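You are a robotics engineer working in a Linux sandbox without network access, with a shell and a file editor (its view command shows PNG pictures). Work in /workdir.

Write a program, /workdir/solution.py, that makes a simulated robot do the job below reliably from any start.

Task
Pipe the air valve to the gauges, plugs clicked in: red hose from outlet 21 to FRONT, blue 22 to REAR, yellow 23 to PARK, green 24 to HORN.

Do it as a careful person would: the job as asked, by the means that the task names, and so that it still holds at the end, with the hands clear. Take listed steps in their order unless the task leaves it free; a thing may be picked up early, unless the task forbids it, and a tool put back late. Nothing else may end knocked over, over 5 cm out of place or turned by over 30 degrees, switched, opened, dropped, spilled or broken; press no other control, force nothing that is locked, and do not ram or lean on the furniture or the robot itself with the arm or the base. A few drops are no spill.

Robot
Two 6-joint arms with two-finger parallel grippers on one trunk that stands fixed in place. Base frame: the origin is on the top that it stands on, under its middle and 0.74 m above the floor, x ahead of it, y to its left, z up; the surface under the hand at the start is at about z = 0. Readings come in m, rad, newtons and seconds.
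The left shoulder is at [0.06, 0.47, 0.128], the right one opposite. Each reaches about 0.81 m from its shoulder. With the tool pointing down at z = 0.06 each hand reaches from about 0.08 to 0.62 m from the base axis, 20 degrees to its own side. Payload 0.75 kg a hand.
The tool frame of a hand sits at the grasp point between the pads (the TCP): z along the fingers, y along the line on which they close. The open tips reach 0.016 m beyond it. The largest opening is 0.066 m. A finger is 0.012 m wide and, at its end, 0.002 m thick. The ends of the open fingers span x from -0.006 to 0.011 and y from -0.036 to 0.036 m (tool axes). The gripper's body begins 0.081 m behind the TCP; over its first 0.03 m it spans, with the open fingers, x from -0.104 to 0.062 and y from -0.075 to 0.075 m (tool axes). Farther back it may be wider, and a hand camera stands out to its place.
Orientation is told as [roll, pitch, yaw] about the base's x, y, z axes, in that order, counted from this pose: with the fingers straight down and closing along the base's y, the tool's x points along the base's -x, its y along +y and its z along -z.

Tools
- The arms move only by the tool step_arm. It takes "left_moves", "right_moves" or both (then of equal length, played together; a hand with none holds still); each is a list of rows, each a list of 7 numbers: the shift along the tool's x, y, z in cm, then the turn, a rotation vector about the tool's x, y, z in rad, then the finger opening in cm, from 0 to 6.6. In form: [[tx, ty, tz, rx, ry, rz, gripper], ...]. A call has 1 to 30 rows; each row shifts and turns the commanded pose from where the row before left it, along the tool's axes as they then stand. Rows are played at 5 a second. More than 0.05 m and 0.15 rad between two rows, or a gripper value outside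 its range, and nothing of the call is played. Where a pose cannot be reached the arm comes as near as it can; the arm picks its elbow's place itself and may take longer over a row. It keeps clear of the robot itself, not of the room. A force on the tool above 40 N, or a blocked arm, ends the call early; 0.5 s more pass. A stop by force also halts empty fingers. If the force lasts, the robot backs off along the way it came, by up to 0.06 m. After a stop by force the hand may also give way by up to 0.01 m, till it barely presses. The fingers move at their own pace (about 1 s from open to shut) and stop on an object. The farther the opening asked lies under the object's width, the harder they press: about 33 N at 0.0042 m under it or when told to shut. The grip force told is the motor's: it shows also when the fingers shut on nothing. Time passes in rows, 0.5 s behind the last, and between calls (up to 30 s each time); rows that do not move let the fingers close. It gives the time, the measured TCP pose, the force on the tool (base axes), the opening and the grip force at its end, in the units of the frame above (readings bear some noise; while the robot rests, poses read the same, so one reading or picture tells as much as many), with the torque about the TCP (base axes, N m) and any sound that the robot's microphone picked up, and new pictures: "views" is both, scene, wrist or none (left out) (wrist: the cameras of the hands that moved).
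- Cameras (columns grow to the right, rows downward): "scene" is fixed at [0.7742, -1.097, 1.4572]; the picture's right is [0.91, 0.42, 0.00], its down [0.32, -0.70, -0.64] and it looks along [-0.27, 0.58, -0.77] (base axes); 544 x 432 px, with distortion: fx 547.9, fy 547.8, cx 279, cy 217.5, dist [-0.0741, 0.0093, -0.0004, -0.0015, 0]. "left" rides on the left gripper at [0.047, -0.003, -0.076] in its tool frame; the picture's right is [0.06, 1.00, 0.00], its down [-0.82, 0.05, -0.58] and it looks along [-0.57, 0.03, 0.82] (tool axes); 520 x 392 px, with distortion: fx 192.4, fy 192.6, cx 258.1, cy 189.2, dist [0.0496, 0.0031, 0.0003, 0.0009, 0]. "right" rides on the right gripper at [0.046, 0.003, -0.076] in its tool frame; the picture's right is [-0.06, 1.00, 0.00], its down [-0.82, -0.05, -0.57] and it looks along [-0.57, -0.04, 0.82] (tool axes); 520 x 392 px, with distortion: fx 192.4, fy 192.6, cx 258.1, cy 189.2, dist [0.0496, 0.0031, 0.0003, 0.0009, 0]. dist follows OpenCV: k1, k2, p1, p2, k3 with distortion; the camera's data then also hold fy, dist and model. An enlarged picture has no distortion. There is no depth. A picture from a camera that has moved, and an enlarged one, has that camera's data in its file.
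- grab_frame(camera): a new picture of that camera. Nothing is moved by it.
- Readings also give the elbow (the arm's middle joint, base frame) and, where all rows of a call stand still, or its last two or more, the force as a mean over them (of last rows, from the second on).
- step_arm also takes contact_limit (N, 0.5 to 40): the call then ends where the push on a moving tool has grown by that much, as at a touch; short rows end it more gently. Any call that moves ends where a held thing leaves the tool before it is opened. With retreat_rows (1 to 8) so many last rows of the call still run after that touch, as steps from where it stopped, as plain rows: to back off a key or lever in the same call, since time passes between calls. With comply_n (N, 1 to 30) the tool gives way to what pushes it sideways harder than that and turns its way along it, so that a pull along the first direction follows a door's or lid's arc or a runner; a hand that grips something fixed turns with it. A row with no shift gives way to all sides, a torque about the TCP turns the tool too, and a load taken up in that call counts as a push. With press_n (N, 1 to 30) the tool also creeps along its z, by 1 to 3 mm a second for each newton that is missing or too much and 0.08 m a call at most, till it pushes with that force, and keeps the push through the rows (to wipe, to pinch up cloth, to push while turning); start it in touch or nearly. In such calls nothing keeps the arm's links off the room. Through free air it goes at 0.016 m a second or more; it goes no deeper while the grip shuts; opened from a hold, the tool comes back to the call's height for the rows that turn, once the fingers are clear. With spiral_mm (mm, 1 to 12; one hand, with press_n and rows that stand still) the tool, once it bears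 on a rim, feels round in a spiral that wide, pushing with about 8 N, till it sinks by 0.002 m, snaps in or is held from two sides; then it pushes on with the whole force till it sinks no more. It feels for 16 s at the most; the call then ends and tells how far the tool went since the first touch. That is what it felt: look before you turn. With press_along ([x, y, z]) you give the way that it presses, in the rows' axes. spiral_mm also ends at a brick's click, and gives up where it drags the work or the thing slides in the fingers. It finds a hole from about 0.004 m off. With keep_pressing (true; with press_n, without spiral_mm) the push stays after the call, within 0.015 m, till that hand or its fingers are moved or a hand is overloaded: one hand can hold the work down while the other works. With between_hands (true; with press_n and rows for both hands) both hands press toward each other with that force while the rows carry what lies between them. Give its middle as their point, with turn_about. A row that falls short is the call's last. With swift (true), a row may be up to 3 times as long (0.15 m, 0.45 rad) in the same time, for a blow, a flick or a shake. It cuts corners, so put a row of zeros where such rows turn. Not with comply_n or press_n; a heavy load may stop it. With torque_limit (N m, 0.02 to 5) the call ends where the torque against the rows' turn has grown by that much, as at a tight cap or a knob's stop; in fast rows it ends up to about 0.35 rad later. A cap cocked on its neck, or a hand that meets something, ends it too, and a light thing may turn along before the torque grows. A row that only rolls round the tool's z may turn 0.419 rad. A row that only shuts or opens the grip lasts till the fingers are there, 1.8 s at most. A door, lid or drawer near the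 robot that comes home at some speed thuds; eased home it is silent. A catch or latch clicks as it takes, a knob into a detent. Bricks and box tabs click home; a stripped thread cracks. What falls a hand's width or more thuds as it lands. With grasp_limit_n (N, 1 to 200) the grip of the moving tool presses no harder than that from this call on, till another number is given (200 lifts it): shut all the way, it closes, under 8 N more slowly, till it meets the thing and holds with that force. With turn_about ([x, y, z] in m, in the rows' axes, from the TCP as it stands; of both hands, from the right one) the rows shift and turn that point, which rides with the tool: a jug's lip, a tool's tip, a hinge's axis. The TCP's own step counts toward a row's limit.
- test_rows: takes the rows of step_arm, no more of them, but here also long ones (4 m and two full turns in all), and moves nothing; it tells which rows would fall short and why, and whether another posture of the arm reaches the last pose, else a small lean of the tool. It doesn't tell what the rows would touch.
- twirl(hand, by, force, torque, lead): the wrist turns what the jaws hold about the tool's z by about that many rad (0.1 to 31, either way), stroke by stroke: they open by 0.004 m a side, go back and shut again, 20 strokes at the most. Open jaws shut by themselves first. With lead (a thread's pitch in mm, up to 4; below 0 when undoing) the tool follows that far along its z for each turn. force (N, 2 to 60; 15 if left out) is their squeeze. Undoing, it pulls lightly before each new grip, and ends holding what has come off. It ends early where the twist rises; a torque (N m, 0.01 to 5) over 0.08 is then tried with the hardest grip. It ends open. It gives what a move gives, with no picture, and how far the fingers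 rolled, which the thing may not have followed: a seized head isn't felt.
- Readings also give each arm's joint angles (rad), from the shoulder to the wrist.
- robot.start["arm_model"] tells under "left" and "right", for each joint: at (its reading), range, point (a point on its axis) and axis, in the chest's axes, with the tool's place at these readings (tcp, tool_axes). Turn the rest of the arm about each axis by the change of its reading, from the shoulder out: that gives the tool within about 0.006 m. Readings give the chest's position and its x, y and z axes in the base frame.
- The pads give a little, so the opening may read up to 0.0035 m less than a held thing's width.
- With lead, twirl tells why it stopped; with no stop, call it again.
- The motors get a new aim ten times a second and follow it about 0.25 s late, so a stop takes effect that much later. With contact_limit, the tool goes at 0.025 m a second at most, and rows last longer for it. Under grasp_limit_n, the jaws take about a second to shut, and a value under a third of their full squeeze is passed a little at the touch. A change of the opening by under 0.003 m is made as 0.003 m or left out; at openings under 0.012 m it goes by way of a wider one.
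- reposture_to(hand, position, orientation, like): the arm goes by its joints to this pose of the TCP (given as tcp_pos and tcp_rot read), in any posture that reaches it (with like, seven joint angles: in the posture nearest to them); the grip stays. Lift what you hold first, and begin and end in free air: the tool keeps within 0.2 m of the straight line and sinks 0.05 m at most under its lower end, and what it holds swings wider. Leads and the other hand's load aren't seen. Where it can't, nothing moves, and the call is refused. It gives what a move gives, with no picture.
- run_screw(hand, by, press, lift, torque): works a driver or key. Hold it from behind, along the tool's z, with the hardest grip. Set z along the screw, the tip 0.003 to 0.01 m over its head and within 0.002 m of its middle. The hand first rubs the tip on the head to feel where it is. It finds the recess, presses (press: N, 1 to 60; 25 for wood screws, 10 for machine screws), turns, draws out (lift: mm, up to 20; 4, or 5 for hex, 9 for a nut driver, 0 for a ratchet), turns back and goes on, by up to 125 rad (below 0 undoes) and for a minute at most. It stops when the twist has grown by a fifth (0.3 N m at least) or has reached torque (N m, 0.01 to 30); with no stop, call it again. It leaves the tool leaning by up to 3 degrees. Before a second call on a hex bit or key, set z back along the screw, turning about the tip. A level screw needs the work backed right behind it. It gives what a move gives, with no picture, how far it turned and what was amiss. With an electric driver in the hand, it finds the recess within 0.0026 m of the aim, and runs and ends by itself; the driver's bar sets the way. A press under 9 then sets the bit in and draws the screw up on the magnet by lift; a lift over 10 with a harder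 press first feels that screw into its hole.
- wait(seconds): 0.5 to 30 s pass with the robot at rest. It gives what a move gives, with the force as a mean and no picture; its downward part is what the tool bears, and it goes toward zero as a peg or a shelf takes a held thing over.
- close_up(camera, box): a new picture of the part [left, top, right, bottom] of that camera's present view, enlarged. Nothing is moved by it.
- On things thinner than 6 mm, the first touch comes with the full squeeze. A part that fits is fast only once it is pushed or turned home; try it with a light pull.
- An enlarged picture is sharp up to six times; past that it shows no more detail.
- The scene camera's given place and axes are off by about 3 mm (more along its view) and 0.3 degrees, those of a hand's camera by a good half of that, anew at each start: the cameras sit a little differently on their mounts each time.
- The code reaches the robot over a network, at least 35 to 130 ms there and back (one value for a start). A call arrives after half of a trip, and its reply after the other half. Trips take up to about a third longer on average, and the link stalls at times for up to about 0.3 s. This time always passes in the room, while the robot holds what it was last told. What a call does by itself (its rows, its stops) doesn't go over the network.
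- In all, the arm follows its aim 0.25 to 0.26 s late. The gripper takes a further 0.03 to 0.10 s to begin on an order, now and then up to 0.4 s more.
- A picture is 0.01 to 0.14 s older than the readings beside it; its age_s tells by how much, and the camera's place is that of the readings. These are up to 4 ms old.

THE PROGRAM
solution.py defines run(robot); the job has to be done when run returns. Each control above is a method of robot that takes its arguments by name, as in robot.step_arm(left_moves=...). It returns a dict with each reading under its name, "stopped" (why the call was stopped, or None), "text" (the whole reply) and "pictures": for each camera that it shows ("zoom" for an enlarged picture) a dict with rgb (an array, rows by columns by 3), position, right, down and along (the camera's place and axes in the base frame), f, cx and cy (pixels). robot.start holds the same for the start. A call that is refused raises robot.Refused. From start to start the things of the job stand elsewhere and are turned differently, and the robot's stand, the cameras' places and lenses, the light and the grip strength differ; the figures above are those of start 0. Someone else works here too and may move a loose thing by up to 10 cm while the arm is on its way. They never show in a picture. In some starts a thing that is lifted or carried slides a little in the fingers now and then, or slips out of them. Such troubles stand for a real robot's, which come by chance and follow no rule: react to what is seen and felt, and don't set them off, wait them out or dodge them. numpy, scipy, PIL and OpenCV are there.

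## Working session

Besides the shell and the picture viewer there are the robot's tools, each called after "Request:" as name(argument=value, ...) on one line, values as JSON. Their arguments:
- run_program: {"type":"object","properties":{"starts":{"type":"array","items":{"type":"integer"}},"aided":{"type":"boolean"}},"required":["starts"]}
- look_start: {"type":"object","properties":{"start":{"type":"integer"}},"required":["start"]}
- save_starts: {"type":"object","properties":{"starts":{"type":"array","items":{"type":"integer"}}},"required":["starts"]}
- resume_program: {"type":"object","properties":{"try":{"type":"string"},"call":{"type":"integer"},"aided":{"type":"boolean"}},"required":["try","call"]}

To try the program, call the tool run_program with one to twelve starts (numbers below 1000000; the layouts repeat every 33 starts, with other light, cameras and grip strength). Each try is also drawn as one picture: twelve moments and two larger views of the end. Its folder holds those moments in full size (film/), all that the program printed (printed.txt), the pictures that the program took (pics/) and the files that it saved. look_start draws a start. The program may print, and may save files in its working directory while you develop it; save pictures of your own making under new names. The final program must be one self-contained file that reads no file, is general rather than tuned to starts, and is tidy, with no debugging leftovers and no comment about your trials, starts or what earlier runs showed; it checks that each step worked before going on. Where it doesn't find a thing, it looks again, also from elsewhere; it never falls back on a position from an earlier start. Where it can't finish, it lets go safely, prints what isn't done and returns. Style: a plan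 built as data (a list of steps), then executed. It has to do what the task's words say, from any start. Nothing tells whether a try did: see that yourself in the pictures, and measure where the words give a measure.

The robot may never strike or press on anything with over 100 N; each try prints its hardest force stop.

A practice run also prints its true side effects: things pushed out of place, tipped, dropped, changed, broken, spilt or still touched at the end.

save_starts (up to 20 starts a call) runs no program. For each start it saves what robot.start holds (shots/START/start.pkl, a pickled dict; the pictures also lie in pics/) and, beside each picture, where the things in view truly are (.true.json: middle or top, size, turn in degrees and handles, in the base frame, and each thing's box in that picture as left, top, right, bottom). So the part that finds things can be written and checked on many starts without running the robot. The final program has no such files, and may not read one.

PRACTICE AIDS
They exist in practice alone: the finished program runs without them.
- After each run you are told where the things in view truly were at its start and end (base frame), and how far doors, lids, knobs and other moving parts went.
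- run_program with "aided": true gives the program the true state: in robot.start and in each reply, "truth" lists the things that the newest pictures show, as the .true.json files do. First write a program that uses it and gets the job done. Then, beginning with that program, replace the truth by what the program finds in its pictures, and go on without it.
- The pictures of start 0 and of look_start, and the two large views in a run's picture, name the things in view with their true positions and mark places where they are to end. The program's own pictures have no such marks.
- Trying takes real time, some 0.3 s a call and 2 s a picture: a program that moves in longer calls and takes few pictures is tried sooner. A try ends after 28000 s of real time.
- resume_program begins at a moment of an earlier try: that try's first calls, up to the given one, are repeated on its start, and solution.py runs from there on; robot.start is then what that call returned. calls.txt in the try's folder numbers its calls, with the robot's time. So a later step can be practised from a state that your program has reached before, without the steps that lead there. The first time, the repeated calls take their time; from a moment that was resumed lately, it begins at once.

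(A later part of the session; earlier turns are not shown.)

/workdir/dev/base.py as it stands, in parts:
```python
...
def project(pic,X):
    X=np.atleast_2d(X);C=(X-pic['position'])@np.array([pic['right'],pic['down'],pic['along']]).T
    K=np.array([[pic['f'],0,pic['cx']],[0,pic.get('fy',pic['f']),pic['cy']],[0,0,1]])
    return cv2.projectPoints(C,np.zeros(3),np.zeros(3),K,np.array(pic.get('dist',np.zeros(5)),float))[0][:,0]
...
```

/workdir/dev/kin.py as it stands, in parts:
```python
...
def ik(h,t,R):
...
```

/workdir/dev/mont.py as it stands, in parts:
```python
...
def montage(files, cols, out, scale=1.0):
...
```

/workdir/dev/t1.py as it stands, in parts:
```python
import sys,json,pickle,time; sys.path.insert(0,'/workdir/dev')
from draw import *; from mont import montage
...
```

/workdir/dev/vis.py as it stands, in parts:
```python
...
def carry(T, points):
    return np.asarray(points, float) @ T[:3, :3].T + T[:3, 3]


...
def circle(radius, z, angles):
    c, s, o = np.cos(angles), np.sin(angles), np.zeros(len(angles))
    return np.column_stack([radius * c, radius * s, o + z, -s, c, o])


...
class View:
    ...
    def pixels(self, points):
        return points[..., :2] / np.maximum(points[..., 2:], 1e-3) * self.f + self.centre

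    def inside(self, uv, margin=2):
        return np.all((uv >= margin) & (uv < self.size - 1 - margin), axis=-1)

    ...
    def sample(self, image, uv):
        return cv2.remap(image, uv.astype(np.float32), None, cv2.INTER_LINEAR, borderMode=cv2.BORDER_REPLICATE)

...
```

```bash
cd /workdir; python3 - <<'EOF'
import sys; sys.path.insert(0,'dev')
from kin import *
D=pickle.load(open('runs/007_start8/fr.pkl','rb'))
q0=ik('right',D[0][1],D[0][2]);print(q0)
for tag,p,R,m,M,q,F in D:
    if tag!='wait' and int(tag.split()[1])%4 and tag[0]!='2': continue
    qc=ik('right',p,R);qm=ik('right',m,M)
    print(f'{tag:6s}',((m-p)*1000).round(1),'qc',((qc-q0)*1000).round(0),'err',((qm-qc)*1000).round(0),F)
EOF
```

```text
[ 0.3805 -0.2742  2.4257  1.111   0.947  -1.8582]
2 2    [-3.  -0.5 -3.6] qc [0. 0. 0. 0. 0. 0.] err [ 4.  0. 11.  1. -5. -4.] [-0.2, 0.0, -1.5]
2 4    [-3.2 -0.6 -4.5] qc [ 0. -5. -4. -5.  4.  9.] err [ 4.  1. 14.  3. -6. -8.] [0.9, -0.5, -1.4]
2 6    [-3.1 -0.5 -4.3] qc [  0.  -9.  -8. -11.   8.  18.] err [ 4.  1. 12.  1. -6. -5.] [0.8, -0.4, -1.2]
2 8    [-3.5 -0.3 -4.6] qc [  0. -13. -12. -16.  11.  27.] err [ 6.  0. 14.  2. -9. -7.] [0.3, -0.3, -1.5]
2 10   [-3.4 -0.7 -4.8] qc [  0. -18. -16. -21.  15.  36.] err [ 4.  1. 15.  2. -7. -7.] [-0.5, -0.8, 0.0]
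2 12   [-3.9 -0.5 -3.8] qc [  0. -22. -20. -26.  19.  45.] err [ 4. -1. 13. -0. -2. -6.] [0.2, -0.9, -1.5]
2 10   [-3.6 -0.5 -1.5] qc [  0. -18. -16. -21.  15.  36.] err [ 4. -6.  8. -6.  1.  3.] [0.9, -0.4, 0.0]
2 8    [-2.5  0.   1.2] qc [  0. -13. -12. -16.  11.  27.] err [  6. -11.   3.  -7.  -2.  10.] [0.4, 0.7, -0.1]
2 6    [-1.7  0.6  3.3] qc [  0.  -9.  -8. -11.   8.  18.] err [  6. -14.   0.  -5.  -1.   7.] [-0.3, -1.1, 1.4]
2 4    [-0.4  0.9  3.4] qc [ 0. -5. -4. -5.  4.  9.] err [  5. -10.  -3.  -5.  -2.   6.] [0.9, -0.2, 0.7]
2 2    [-0.4  1.1  3.2] qc [0. 0. 0. 0. 0. 0.] err [  6. -10.  -3.  -3.  -3.   4.] [0.5, 0.1, -0.3]
2 0    [-0.5  0.8  4.3] qc [ 0.  5.  4.  5. -4. -9.] err [  5. -14.  -3.  -5.  -2.  10.] [0.5, -0.1, 0.8]
2 -2   [-0.4  1.2  4.4] qc [  0.   9.   8.  11.  -7. -19.] err [  6. -13.  -4.  -4.  -2.   8.] [1.5, 0.8, 1.3]
2 -4   [-0.4  1.1  4.1] qc [  0.  14.  11.  17. -11. -28.] err [  6. -12.  -3.  -3.  -2.   6.] [1.0, -0.6, 1.6]
2 -6   [0.  1.  4.2] qc [  0.  19.  15.  22. -15. -38.] err [  6. -14.  -3.  -4.  -5.  10.] [0.4, -0.9, 1.0]
2 -8   [-0.4  1.1  3.6] qc [  0.  24.  19.  28. -18. -47.] err [  6. -12.  -3.  -3.  -3.   6.] [0.0, -1.6, 1.4]
2 -10  [-0.6  1.3  4. ] qc [  0.  29.  22.  34. -22. -57.] err [  8. -14.  -2.  -3.  -5.  10.] [0.5, -0.2, 0.7]
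2 -12  [-0.9  1.5  3.8] qc [  0.  34.  26.  40. -25. -67.] err [  8. -13.  -2.  -2.  -3.   6.] [0.4, -0.6, 0.9]
2 -10  [-1.   1.4  1.6] qc [  0.  29.  22.  34. -22. -57.] err [ 7. -8.  2.  4. -7. -5.] [0.8, -0.9, 0.0]
2 -8   [-2.3  0.7 -0.8] qc [  0.  24.  19.  28. -18. -47.] err [ 7. -4.  5. -1. -5. -0.] [0.9, 0.6, -0.9]
2 -6   [-3.2  0.4 -3. ] qc [  0.  19.  15.  22. -15. -38.] err [ 7.  1.  8. -0. -4. -5.] [-0.1, -0.6, -1.5]
2 -4   [-3.8  0.1 -3.8] qc [  0.  14.  11.  17. -11. -28.] err [ 8.  1. 10. -2. -5. -2.] [0.0, 0.7, -2.1]
2 -2   [-4.8 -0.2 -3.8] qc [  0.   9.   8.  11.  -7. -19.] err [ 8. -4. 15.  1. -7. -3.] [0.6, -0.8, -2.1]
2 0    [-5.5 -0.1 -3.7] qc [ 0.  5.  4.  5. -4. -9.] err [ 8. -3. 15.  0. -2. -5.] [1.0, 0.2, -2.3]
0 4    [-6.7  0.8 -1. ] qc [ -6.  17.  -8.   4.   1. -13.] err [ 12. -14.  16.   1.  -4.  -3.] [-1.4, 0.3, 0.5]
0 8    [-6.6  1.  -0.5] qc [-13.  30. -20.   3.   5. -17.] err [ 13. -15.  15.   1.  -4.   2.] [-1.5, 0.0, -0.7]
0 12   [-6.6  0.8 -1.4] qc [-19.  43. -32.   2.   9. -21.] err [ 10. -11.  17.   5.  -2.  -6.] [-1.4, -0.4, -0.5]
0 8    [-2.4  0.9 -1. ] qc [-13.  30. -20.   3.   5. -17.] err [ 4.  1.  4.  2.  2. -8.] [1.1, 0.1, -0.1]
0 4    [0.3 0.  0. ] qc [ -6.  17.  -8.   4.   1. -13.] err [ -2.   3.  -1.   2.   3. -12.] [2.7, 0.3, 0.0]
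0 0    [ 0.6 -0.4  0.1] qc [ 0.  5.  4.  5. -4. -9.] err [ -4.   2.  -1.   2.   3. -15.] [2.5, -0.1, 0.3]
0 -4   [0.4 0.1 0.1] qc [ 7. -8. 15.  7. -8. -5.] err [ -2.   2.  -1.   2.   3. -17.] [1.7, -0.4, 0.0]
0 -8   [0.1 0.  0.3] qc [ 14. -21.  27.   8. -13.  -0.] err [ -1.   1.  -0.   2.   2. -17.] [3.0, 0.4, 0.4]
0 -12  [0.4 0.  1.2] qc [ 21. -34.  38.   8. -17.   5.] err [ -3.  -0.  -2.   2.   5. -16.] [1.6, 0.5, 0.2]
0 -8   [-3.5  0.3  0.3] qc [ 14. -21.  27.   8. -13.  -0.] err [  6. -11.   9.   3.  -2. -11.] [-2.1, -0.4, -1.0]
0 -4   [-5.6  1.2  0.2] qc [ 7. -8. 15.  7. -8. -5.] err [ 10. -11.  12.   5.   0.  -8.] [-1.6, -1.4, -0.7]
0 0    [-6.6  0.8 -0.1] qc [ 0.  5.  4.  5. -4. -9.] err [  9. -14.  15.   5.   1.  -3.] [-1.8, -0.9, -0.4]
1 4    [-4.4 -1.9 -1. ] qc [ 16.  10.  -1.  10. -16.  -3.] err [ -1. -13.  16.   1.   2.  -8.] [-0.5, -0.8, 0.1]
1 8    [-4.1 -1.  -0.9] qc [ 32.  15.  -6.  15. -28.   4.] err [  2. -11.  14.   4.  -1. -16.] [-1.2, -1.2, 0.5]
1 12   [-4.  -1.4 -1.6] qc [ 48.  21. -11.  20. -40.  11.] err [  0.  -9.  15.   5.  -0. -18.] [-2.3, -1.3, 0.4]
1 8    [-4.6  1.8 -1.4] qc [ 32.  15.  -6.  15. -28.   4.] err [ 11.  -3.   9.   7.  -2. -11.] [-0.4, -0.3, -0.6]
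1 4    [-2.9  2.4 -1.3] qc [ 16.  10.  -1.  10. -16.  -3.] err [11.  3.  4.  7. -2. -5.] [0.6, -0.2, -0.4]
1 0    [-2.1  3.1 -0.1] qc [ 0.  5.  4.  5. -4. -9.] err [12.  2.  1.  8. -3. -5.] [1.1, 1.4, -0.8]
1 -4   [-0.6  3.   0.9] qc [-16.  -0.   8.   0.   9. -16.] err [ 9.  3. -3.  9. -2. -6.] [1.2, 0.8, -0.3]
1 -8   [-1.3  3.4  1.2] qc [-33.  -5.  13.  -5.  21. -23.] err [11.  2. -3.  8. -1. -3.] [1.7, 0.9, 0.2]
1 -12  [-1.2  3.5  1.3] qc [-50. -10.  17. -10.  34. -30.] err [12.  2. -4.  7. -1. -2.] [2.1, 0.4, 0.0]
1 -8   [-1.3 -0.1  0.4] qc [-33.  -5.  13.  -5.  21. -23.] err [ -1.  -4.   5.   4.   2. -11.] [0.6, -0.6, 1.1]
1 -4   [-2.3 -0.6  0.7] qc [-16.  -0.   8.   0.   9. -16.] err [ -1. -10.   8.   4.   1. -17.] [-0.7, -0.9, 0.0]
1 0    [-3.6 -1.5 -0.2] qc [ 0.  5.  4.  5. -4. -9.] err [ -2. -11.  12.   1.   4. -16.] [-0.8, -0.1, -0.7]
wait   [-3.6 -1.1  0. ] qc [ 0.  5.  4.  5. -4. -9.] err [ -1. -10.  10.   1.   5. -15.] [-1.0, 0.0, 0.1]
wait   [-3.4 -1.   0.1] qc [ 0.  5.  4.  5. -4. -9.] err [ -0. -11.  11.   1.   3. -15.] [-0.9, -0.6, 1.0]
wait   [-3.2 -0.9  0.4] qc [ 0.  5.  4.  5. -4. -9.] err [ -0. -11.   9.   1.   3. -14.] [-1.0, -1.9, -0.3]
```

```bash
cd /workdir
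python3 - <<'EOF'
import sys; sys.path.insert(0,'dev')
from base import *; from mont import montage
ims=[]
for s in (2,5,10,12,15,31):
    p=pickle.load(open(f'shots/{s}/start.pkl','rb'))['pictures']['scene'];im=cv2.resize(p['rgb'][...,::-1],None,fx=1.25,fy=1.25)
    for x,col in ((-0.1,(255,0,0)),(0,(0,0,255)),(0.1,(0,255,0))):
        for z in np.arange(0,0.61,0.1): cv2.circle(im,tuple((project(p,[x,0,z])[0]*1.25).astype(int).tolist()),2,col,-1)
    ims.append(im)
montage(ims,3,'view/a.png')
EOF
```

```text
(no output)
```

View /workdir/view/a.png

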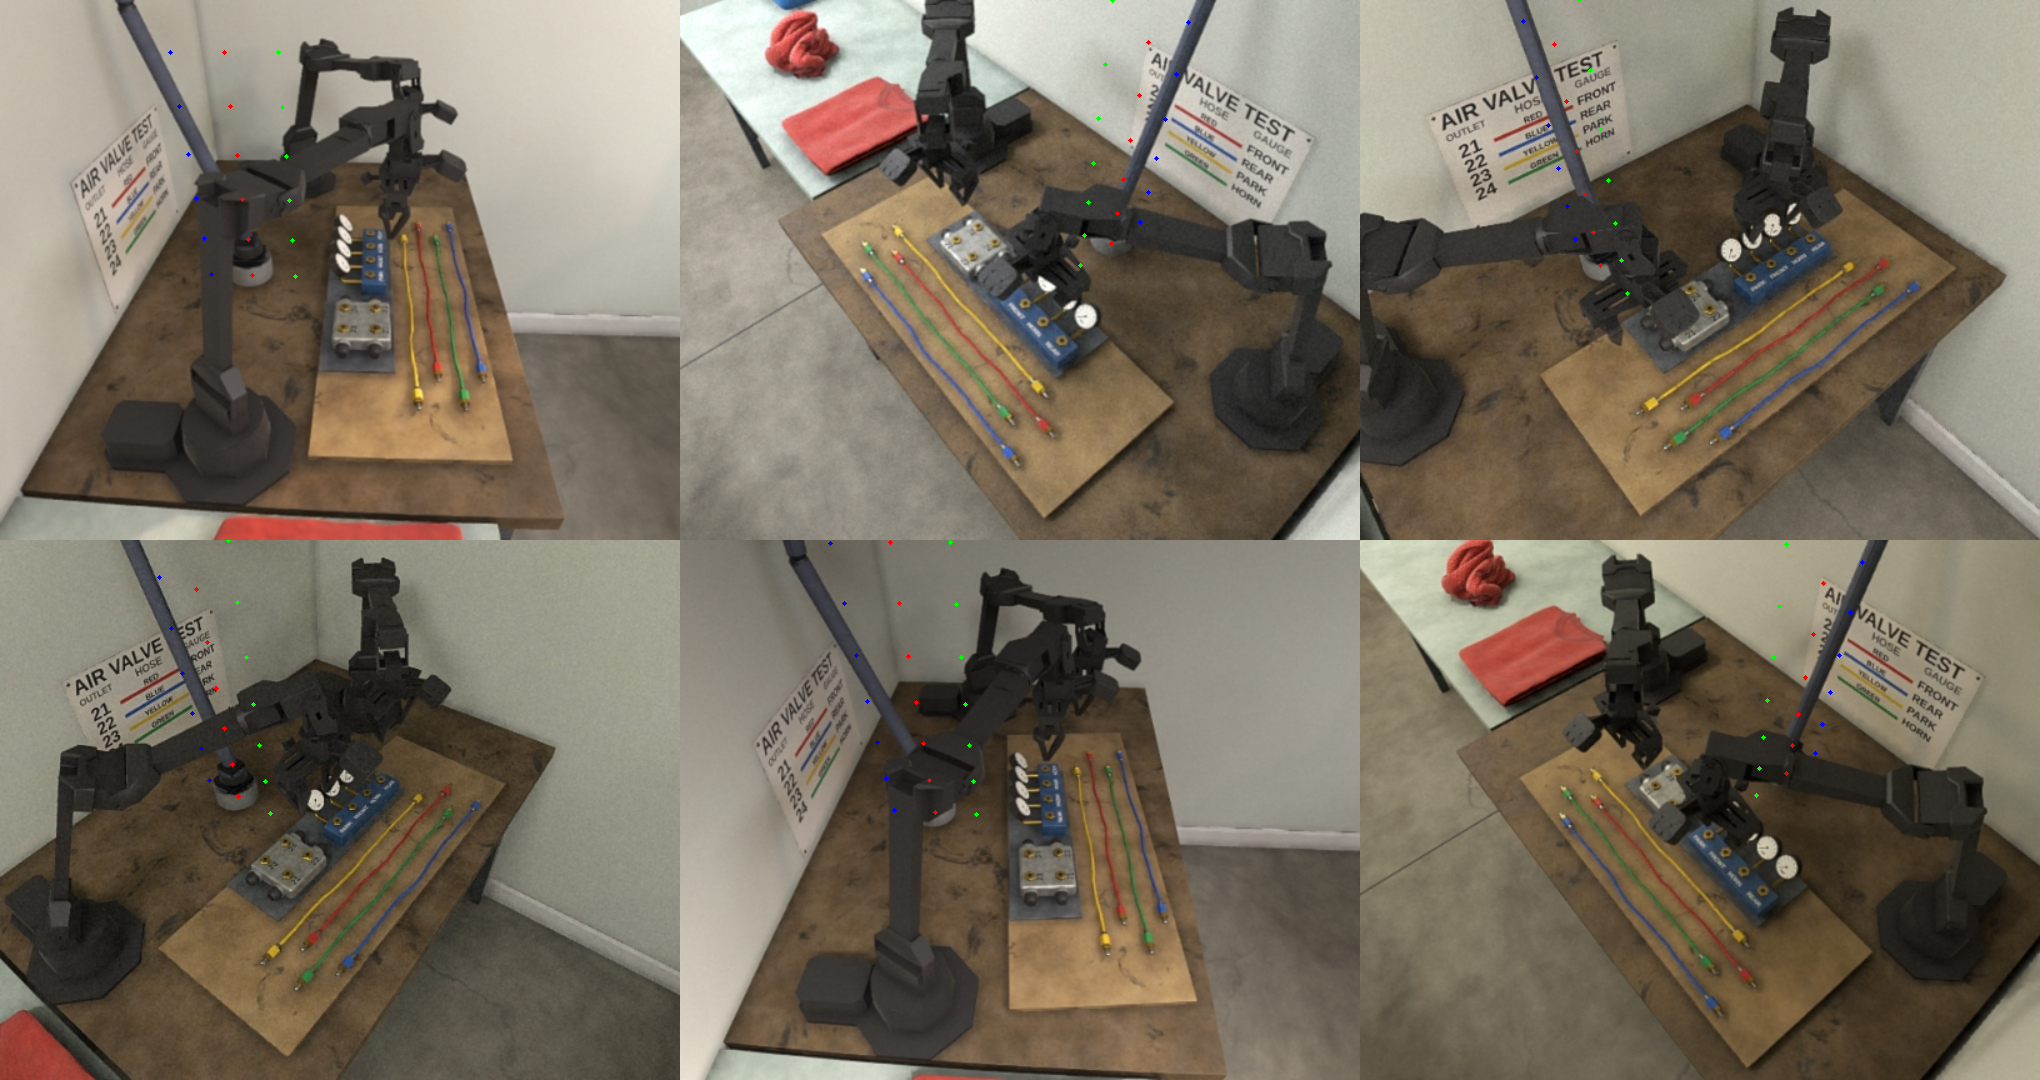

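```bash
cd /workdir; cat > dev/coarse.py <<'EOF'


PORT_Z, PLUG_Z = 0.059, 0.0194
TINTS = {"red": (1.0, 0.35), "green": (-1.0, -0.1), "blue": (-0.65, 0.76), "yellow": (-0.1, -1.0)}


class Plan:
    """A view laid flat on the level plane z, as a map in the base frame (rows along x, columns along y)."""

    def __init__(self, view, camera, z, low, high, step=1.0 * MM):
        self.low, self.step, self.z = np.array(low), step, z
        x, y = np.meshgrid(*(np.arange(a, b, step) for a, b in zip(low, high)), indexing="ij")
        points = carry(inv(camera), np.dstack([x, y, np.full_like(x, z)]))
        uv = view.pixels(points)
        self.seen = view.inside(uv) & (points[..., 2] > 0.02)
        self.rgb = view.sample(cv2.GaussianBlur(view.rgb, (0, 0), 0.6), np.clip(uv, -1, 2000))
        r, g, b = cv2.split(np.log(self.rgb + 12))
        self.tint = np.dstack([r - g, b - g])
        self.lit = self.seen & (self.rgb.max(2) > 50)
EOF
cat > dev/t2.py <<'EOF'
import sys,json,pickle; sys.path.insert(0,'/workdir/dev')
from base import project; import numpy as np,cv2
import matplotlib
EOF
python3 dev/t2.py; python3 - <<'EOF'
import sys,json,pickle; sys.path.insert(0,'/workdir/dev')
from base import *
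cv=np.full((900,900,3),255,np.uint8)
for s in range(33):
    S=pickle.load(open(f'shots/{s}/start.pkl','rb'))
    for cam in ('right','left'):
        rgb=cv2.GaussianBlur(S['pictures'][cam]['rgb'][:190].astype(np.float32),(0,0),0.6)
        l=np.log(rgb+12);t=np.dstack([l[...,0]-l[...,1],l[...,2]-l[...,1]]).reshape(-1,2);c=rgb.reshape(-1,3)
        ok=c.max(1)>50;t=t[ok];c=c[ok]
        w=(t[:,0]>0)&(t[:,1]<-0.2);b=np.median(t[w],0)
        if s%4==0: print(s,cam,b)
        d=t-b
        for k in np.random.randint(0,len(d),6000):
            x,y=(d[k]*230+450).astype(int)
            if 0<=x<900 and 0<=y<900: cv[y,x]=c[k,::-1]
for v in np.arange(-1.5,1.6,0.5):
    k=int(450+v*230);cv[k,::4]=0;cv[::4,k]=0;cv2.putText(cv,str(v),(k,12),0,0.4,(0,0,0));cv2.putText(cv,str(v),(0,k),0,0.4,(0,0,0))
cv2.imwrite('view/a.png',cv)
EOF
```

```text
0 right [ 0.2094 -0.3636]
0 left [ 0.2116 -0.3565]
4 right [ 0.1894 -0.3259]
4 left [ 0.1246 -0.3249]
8 right [ 0.1595 -0.3239]
8 left [ 0.1808 -0.3025]
12 right [ 0.1975 -0.3337]
12 left [ 0.1941 -0.342 ]
16 right [ 0.1809 -0.3351]
16 left [ 0.2349 -0.369 ]
20 right [ 0.2311 -0.3877]
20 left [ 0.1822 -0.3491]
24 right [ 0.1732 -0.3267]
24 left [ 0.1999 -0.3404]
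28 right [ 0.2088 -0.3295]
28 left [ 0.2339 -0.358 ]
32 right [ 0.1324 -0.3208]
32 left [ 0.1554 -0.2909]Traceback (most recent call last):
  File "/workdir/dev/t2.py", line 3, in <module>
    import matplotlib
ModuleNotFoundError: No module named 'matplotlib'
```

View /workdir/view/a.png

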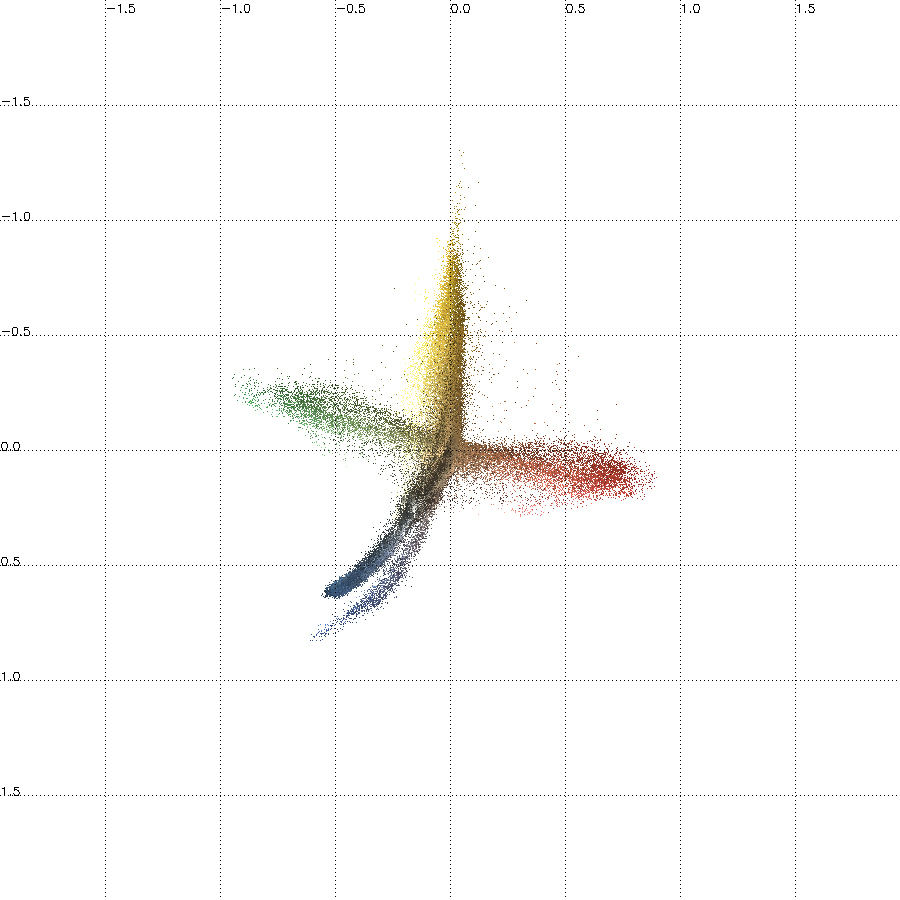

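```bash
cd /workdir; ls; ls dev runs; cat dev/base.py; cat dev/kin.py
```

```text
dev
pics
runs
shots
solution.py
start0
view
dev:
ba.py
ba2.py
base.py
coarse.py
dims.py
draw.py
kin.py
mont.py
showlog.py
t1.py
t2.py
vis.py

runs:
003_start0
004_start5
004_start7
005_start8
006_start8
007_start8
import numpy as np, pickle, cv2
from scipy.spatial.transform import Rotation as Rot
np.set_printoptions(precision=4,suppress=True,linewidth=160)
R0=np.diag([-1.,1.,-1.])
def Rz(a): return Rot.from_rotvec([0,0,a]).as_matrix()
def Ry(a): return Rot.from_rotvec([0,a,0]).as_matrix()
def rotm(rpy): return Rot.from_euler('xyz',rpy).as_matrix()@R0
def tool(az,lean): return Rz(np.radians(az))@np.diag([1.,-1,-1])@Ry(np.radians(lean))
def rows_to(p0,Ra,p1,Rb,g,step=0.03,rstep=0.12):
    rv=Rot.from_matrix(Ra.T@Rb).as_rotvec()
    n=int(max(1,np.ceil(np.linalg.norm(p1-p0)/step),np.ceil(np.linalg.norm(rv)/rstep)))
    rows=[];R=Ra
    for i in range(n):
        rows.append([*(R.T@(p1-p0)/n*100),*(rv/n),g]); R=R@Rot.from_rotvec(rv/n).as_matrix()
    return [[float(x) for x in r] for r in rows]
LOG=[]
class Hand:
    def __init__(s,robot,name):
        s.robot=robot;s.name=name;s.r=robot.start;s.p,s.R=s.meas();s.g=min(6.6,s.r[name+'_width']*100)
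    def meas(s): return np.array(s.r[s.name+'_tcp_pos']),rotm(s.r[s.name+'_tcp_rot'])
    def go(s,p=None,R=None,g=None,step=0.03,rstep=0.12,still=0,quiet=False,**kw):
        p=s.p if p is None else np.array(p,float);R=s.R if R is None else R
        if g is not None: s.g=g
        rows=rows_to(s.p,s.R,p,R,s.g,step,rstep)+[[0,0,0,0,0,0,s.g]]*still
        for i in range(0,len(rows),30):
            s.r=s.robot.step_arm(**{s.name+'_moves':rows[i:i+30]},**kw)
            if s.r['stopped']: break
        s.p,s.R=p,R
        m,M=s.meas();n=s.name
        extra=[l for l in s.r['text'].split('\n') if not l.startswith(('left_','right_','chest','time_s','left joints','right joints'))]
        if not quiet: print(n,'t',s.r['time_s'],'pos',m,'err',((m-p)*1000).round(1),np.degrees(Rot.from_matrix(M@R.T).as_rotvec()).round(1),'F',s.r[n+'_wrist_force'],'w',s.r[n+'_width'],s.r[n+'_grasp_force'],s.r['stopped'],extra)
        if s.r['stopped']: s.p,s.R=m,M
        return s.r
    def shot(s,box=None,cam=None,tag=''):
        cam=cam or s.name
        r=s.robot.grab_frame(camera=cam) if box is None else s.robot.close_up(camera=cam,box=[int(b) for b in box])
        pic=list(r['pictures'].values())[0]
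        LOG.append(dict(cam=cam,pic=pic,tag=tag,r={k:v for k,v in s.r.items() if k not in('pictures','arm_model')}))
        return pic
def project(pic,X):
    X=np.atleast_2d(X);C=(X-pic['position'])@np.array([pic['right'],pic['down'],pic['along']]).T
    K=np.array([[pic['f'],0,pic['cx']],[0,pic.get('fy',pic['f']),pic['cy']],[0,0,1]])
    return cv2.projectPoints(C,np.zeros(3),np.zeros(3),K,np.array(pic.get('dist',np.zeros(5)),float))[0][:,0]
def box_at(c,w,size):
    h=w*size[1]/size[0];x=np.clip(c[0]-w/2,0,size[0]-w);y=np.clip(c[1]-h/2,0,size[1]-h)
    return [x,y,x+w,y+h]
def save(): pickle.dump(LOG,open('log.pkl','wb'))
import numpy as np, pickle, json
from scipy.spatial.transform import Rotation as Rot
np.set_printoptions(precision=4,suppress=True,linewidth=160)
def Rz(a): return Rot.from_rotvec([0,0,a]).as_matrix()
def Ry(a): return Rot.from_rotvec([0,a,0]).as_matrix()
LIM=np.array([[-3.05,3.05],[-1.815,1.2217],[0.035,3.1],[-3.05,3.05],[-1.8326,2.199],[-3.05,3.05]])
def fk(h,q,all=False):
    s=1 if h=='right' else -1
    p=np.array([0.06,-0.47*s,0.128]);R=Rz(s*q[0])@Ry(q[1]);e=p+R@[0.0595,0,0.3];R=R@Ry(q[2]);w=e+R@[0,0,0.3]
    R=R@Rz(s*q[3])@Ry(q[4])@Rz(s*q[5]); t=w+R@[0,0,0.1997]
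    return (t,R,e,w) if all else (t,R)
def ik(h,t,R):
    s=1 if h=='right' else -1
    w=t-R[:,2]*0.1997-np.array([0.06,-0.47*s,0.128])
    az=np.arctan2(w[1],w[0]);r=np.hypot(w[0],w[1]);d=np.linalg.norm(w)
    L1=np.hypot(0.0595,0.3);L2=0.3;o=np.arctan2(0.0595,0.3)
    c=(d*d-L1*L1-L2*L2)/(2*L1*L2)
    if abs(c)>1: return None
    e=np.arccos(c); a=np.arctan2(r,w[2])-np.arctan2(L2*np.sin(e),L1+L2*np.cos(e))
    q1=a-o;q2=e+o
    M=(Rz(az)@Ry(q1+q2)).T@R
    q4=np.arccos(M[2,2]);q3=np.arctan2(M[1,2],M[0,2]);q5=np.arctan2(M[2,1],-M[2,0])
    return np.array([s*az,q1,q2,s*q3,q4,s*q5])
def tool(az,lean):
    # az: azimuth of the tool +x (camera side) when upright; lean>0: fingers swing toward the camera side
    return Rz(az)@np.diag([1.,-1,-1])@Ry(lean)
if __name__=='__main__':
    print(fk('right',[0.92,0.363,1.044,0.002,1.758,0.909]), fk('left',[0.881,0.173,1.23,0.002,1.759,0.878]))
    a=np.radians(40)
    for h in ('right','left'):
        Q=[]
        for s in range(33):
            T=json.load(open(f'/workdir/shots/{s}/pics/000_scene.true.json'))['things']
            rig=[x for x in T if x['name'].endswith('rig')][0]
            P=[x for x in T if 'plug' in x['name'] and (x['centre'][1]<rig['centre'][1])==(h=='right')]
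            for x in P:
                az=np.radians(x['yaw'])+(0 if h=='right' else np.pi)
                for dz in (0,0.1):
                    q=ik(h,np.array(x['centre'])+[0,0,0.005+dz],tool(az,a))
                    if q is None: print(s,h,x['name'],'far',dz)
                    else: Q.append(q)
        print(h,'pick',np.min(Q,0),np.max(Q,0))
    for h,offs in (('right',[(0.03,-0.17),(0.03,-0.11),(-0.035,-0.17),(-0.035,-0.11)]),('left',[(0.03,0.03),(0.03,0.18)])):
        for off in offs:
          for azd in ((-45,-70,-90,-135,180,150) if h=='right' else (90,60,45,20,0)):
            Q=[];bad=0
            for s in range(33):
                T=json.load(open(f'/workdir/shots/{s}/pics/000_scene.true.json'))['things']
                rig=[x for x in T if x['name'].endswith('rig')][0]
                y=np.radians(rig['yaw']-90)
                p=np.array([*rig['centre'][:2],0.08])+Rz(y)@[*off,0]
                q=ik(h,p,tool(y+np.radians(azd),a-np.pi/2))
                if q is None: bad+=1
                else: Q.append(q)
            print(h,off,azd,bad,np.min(Q,0).round(2),np.max(Q,0).round(2))
```

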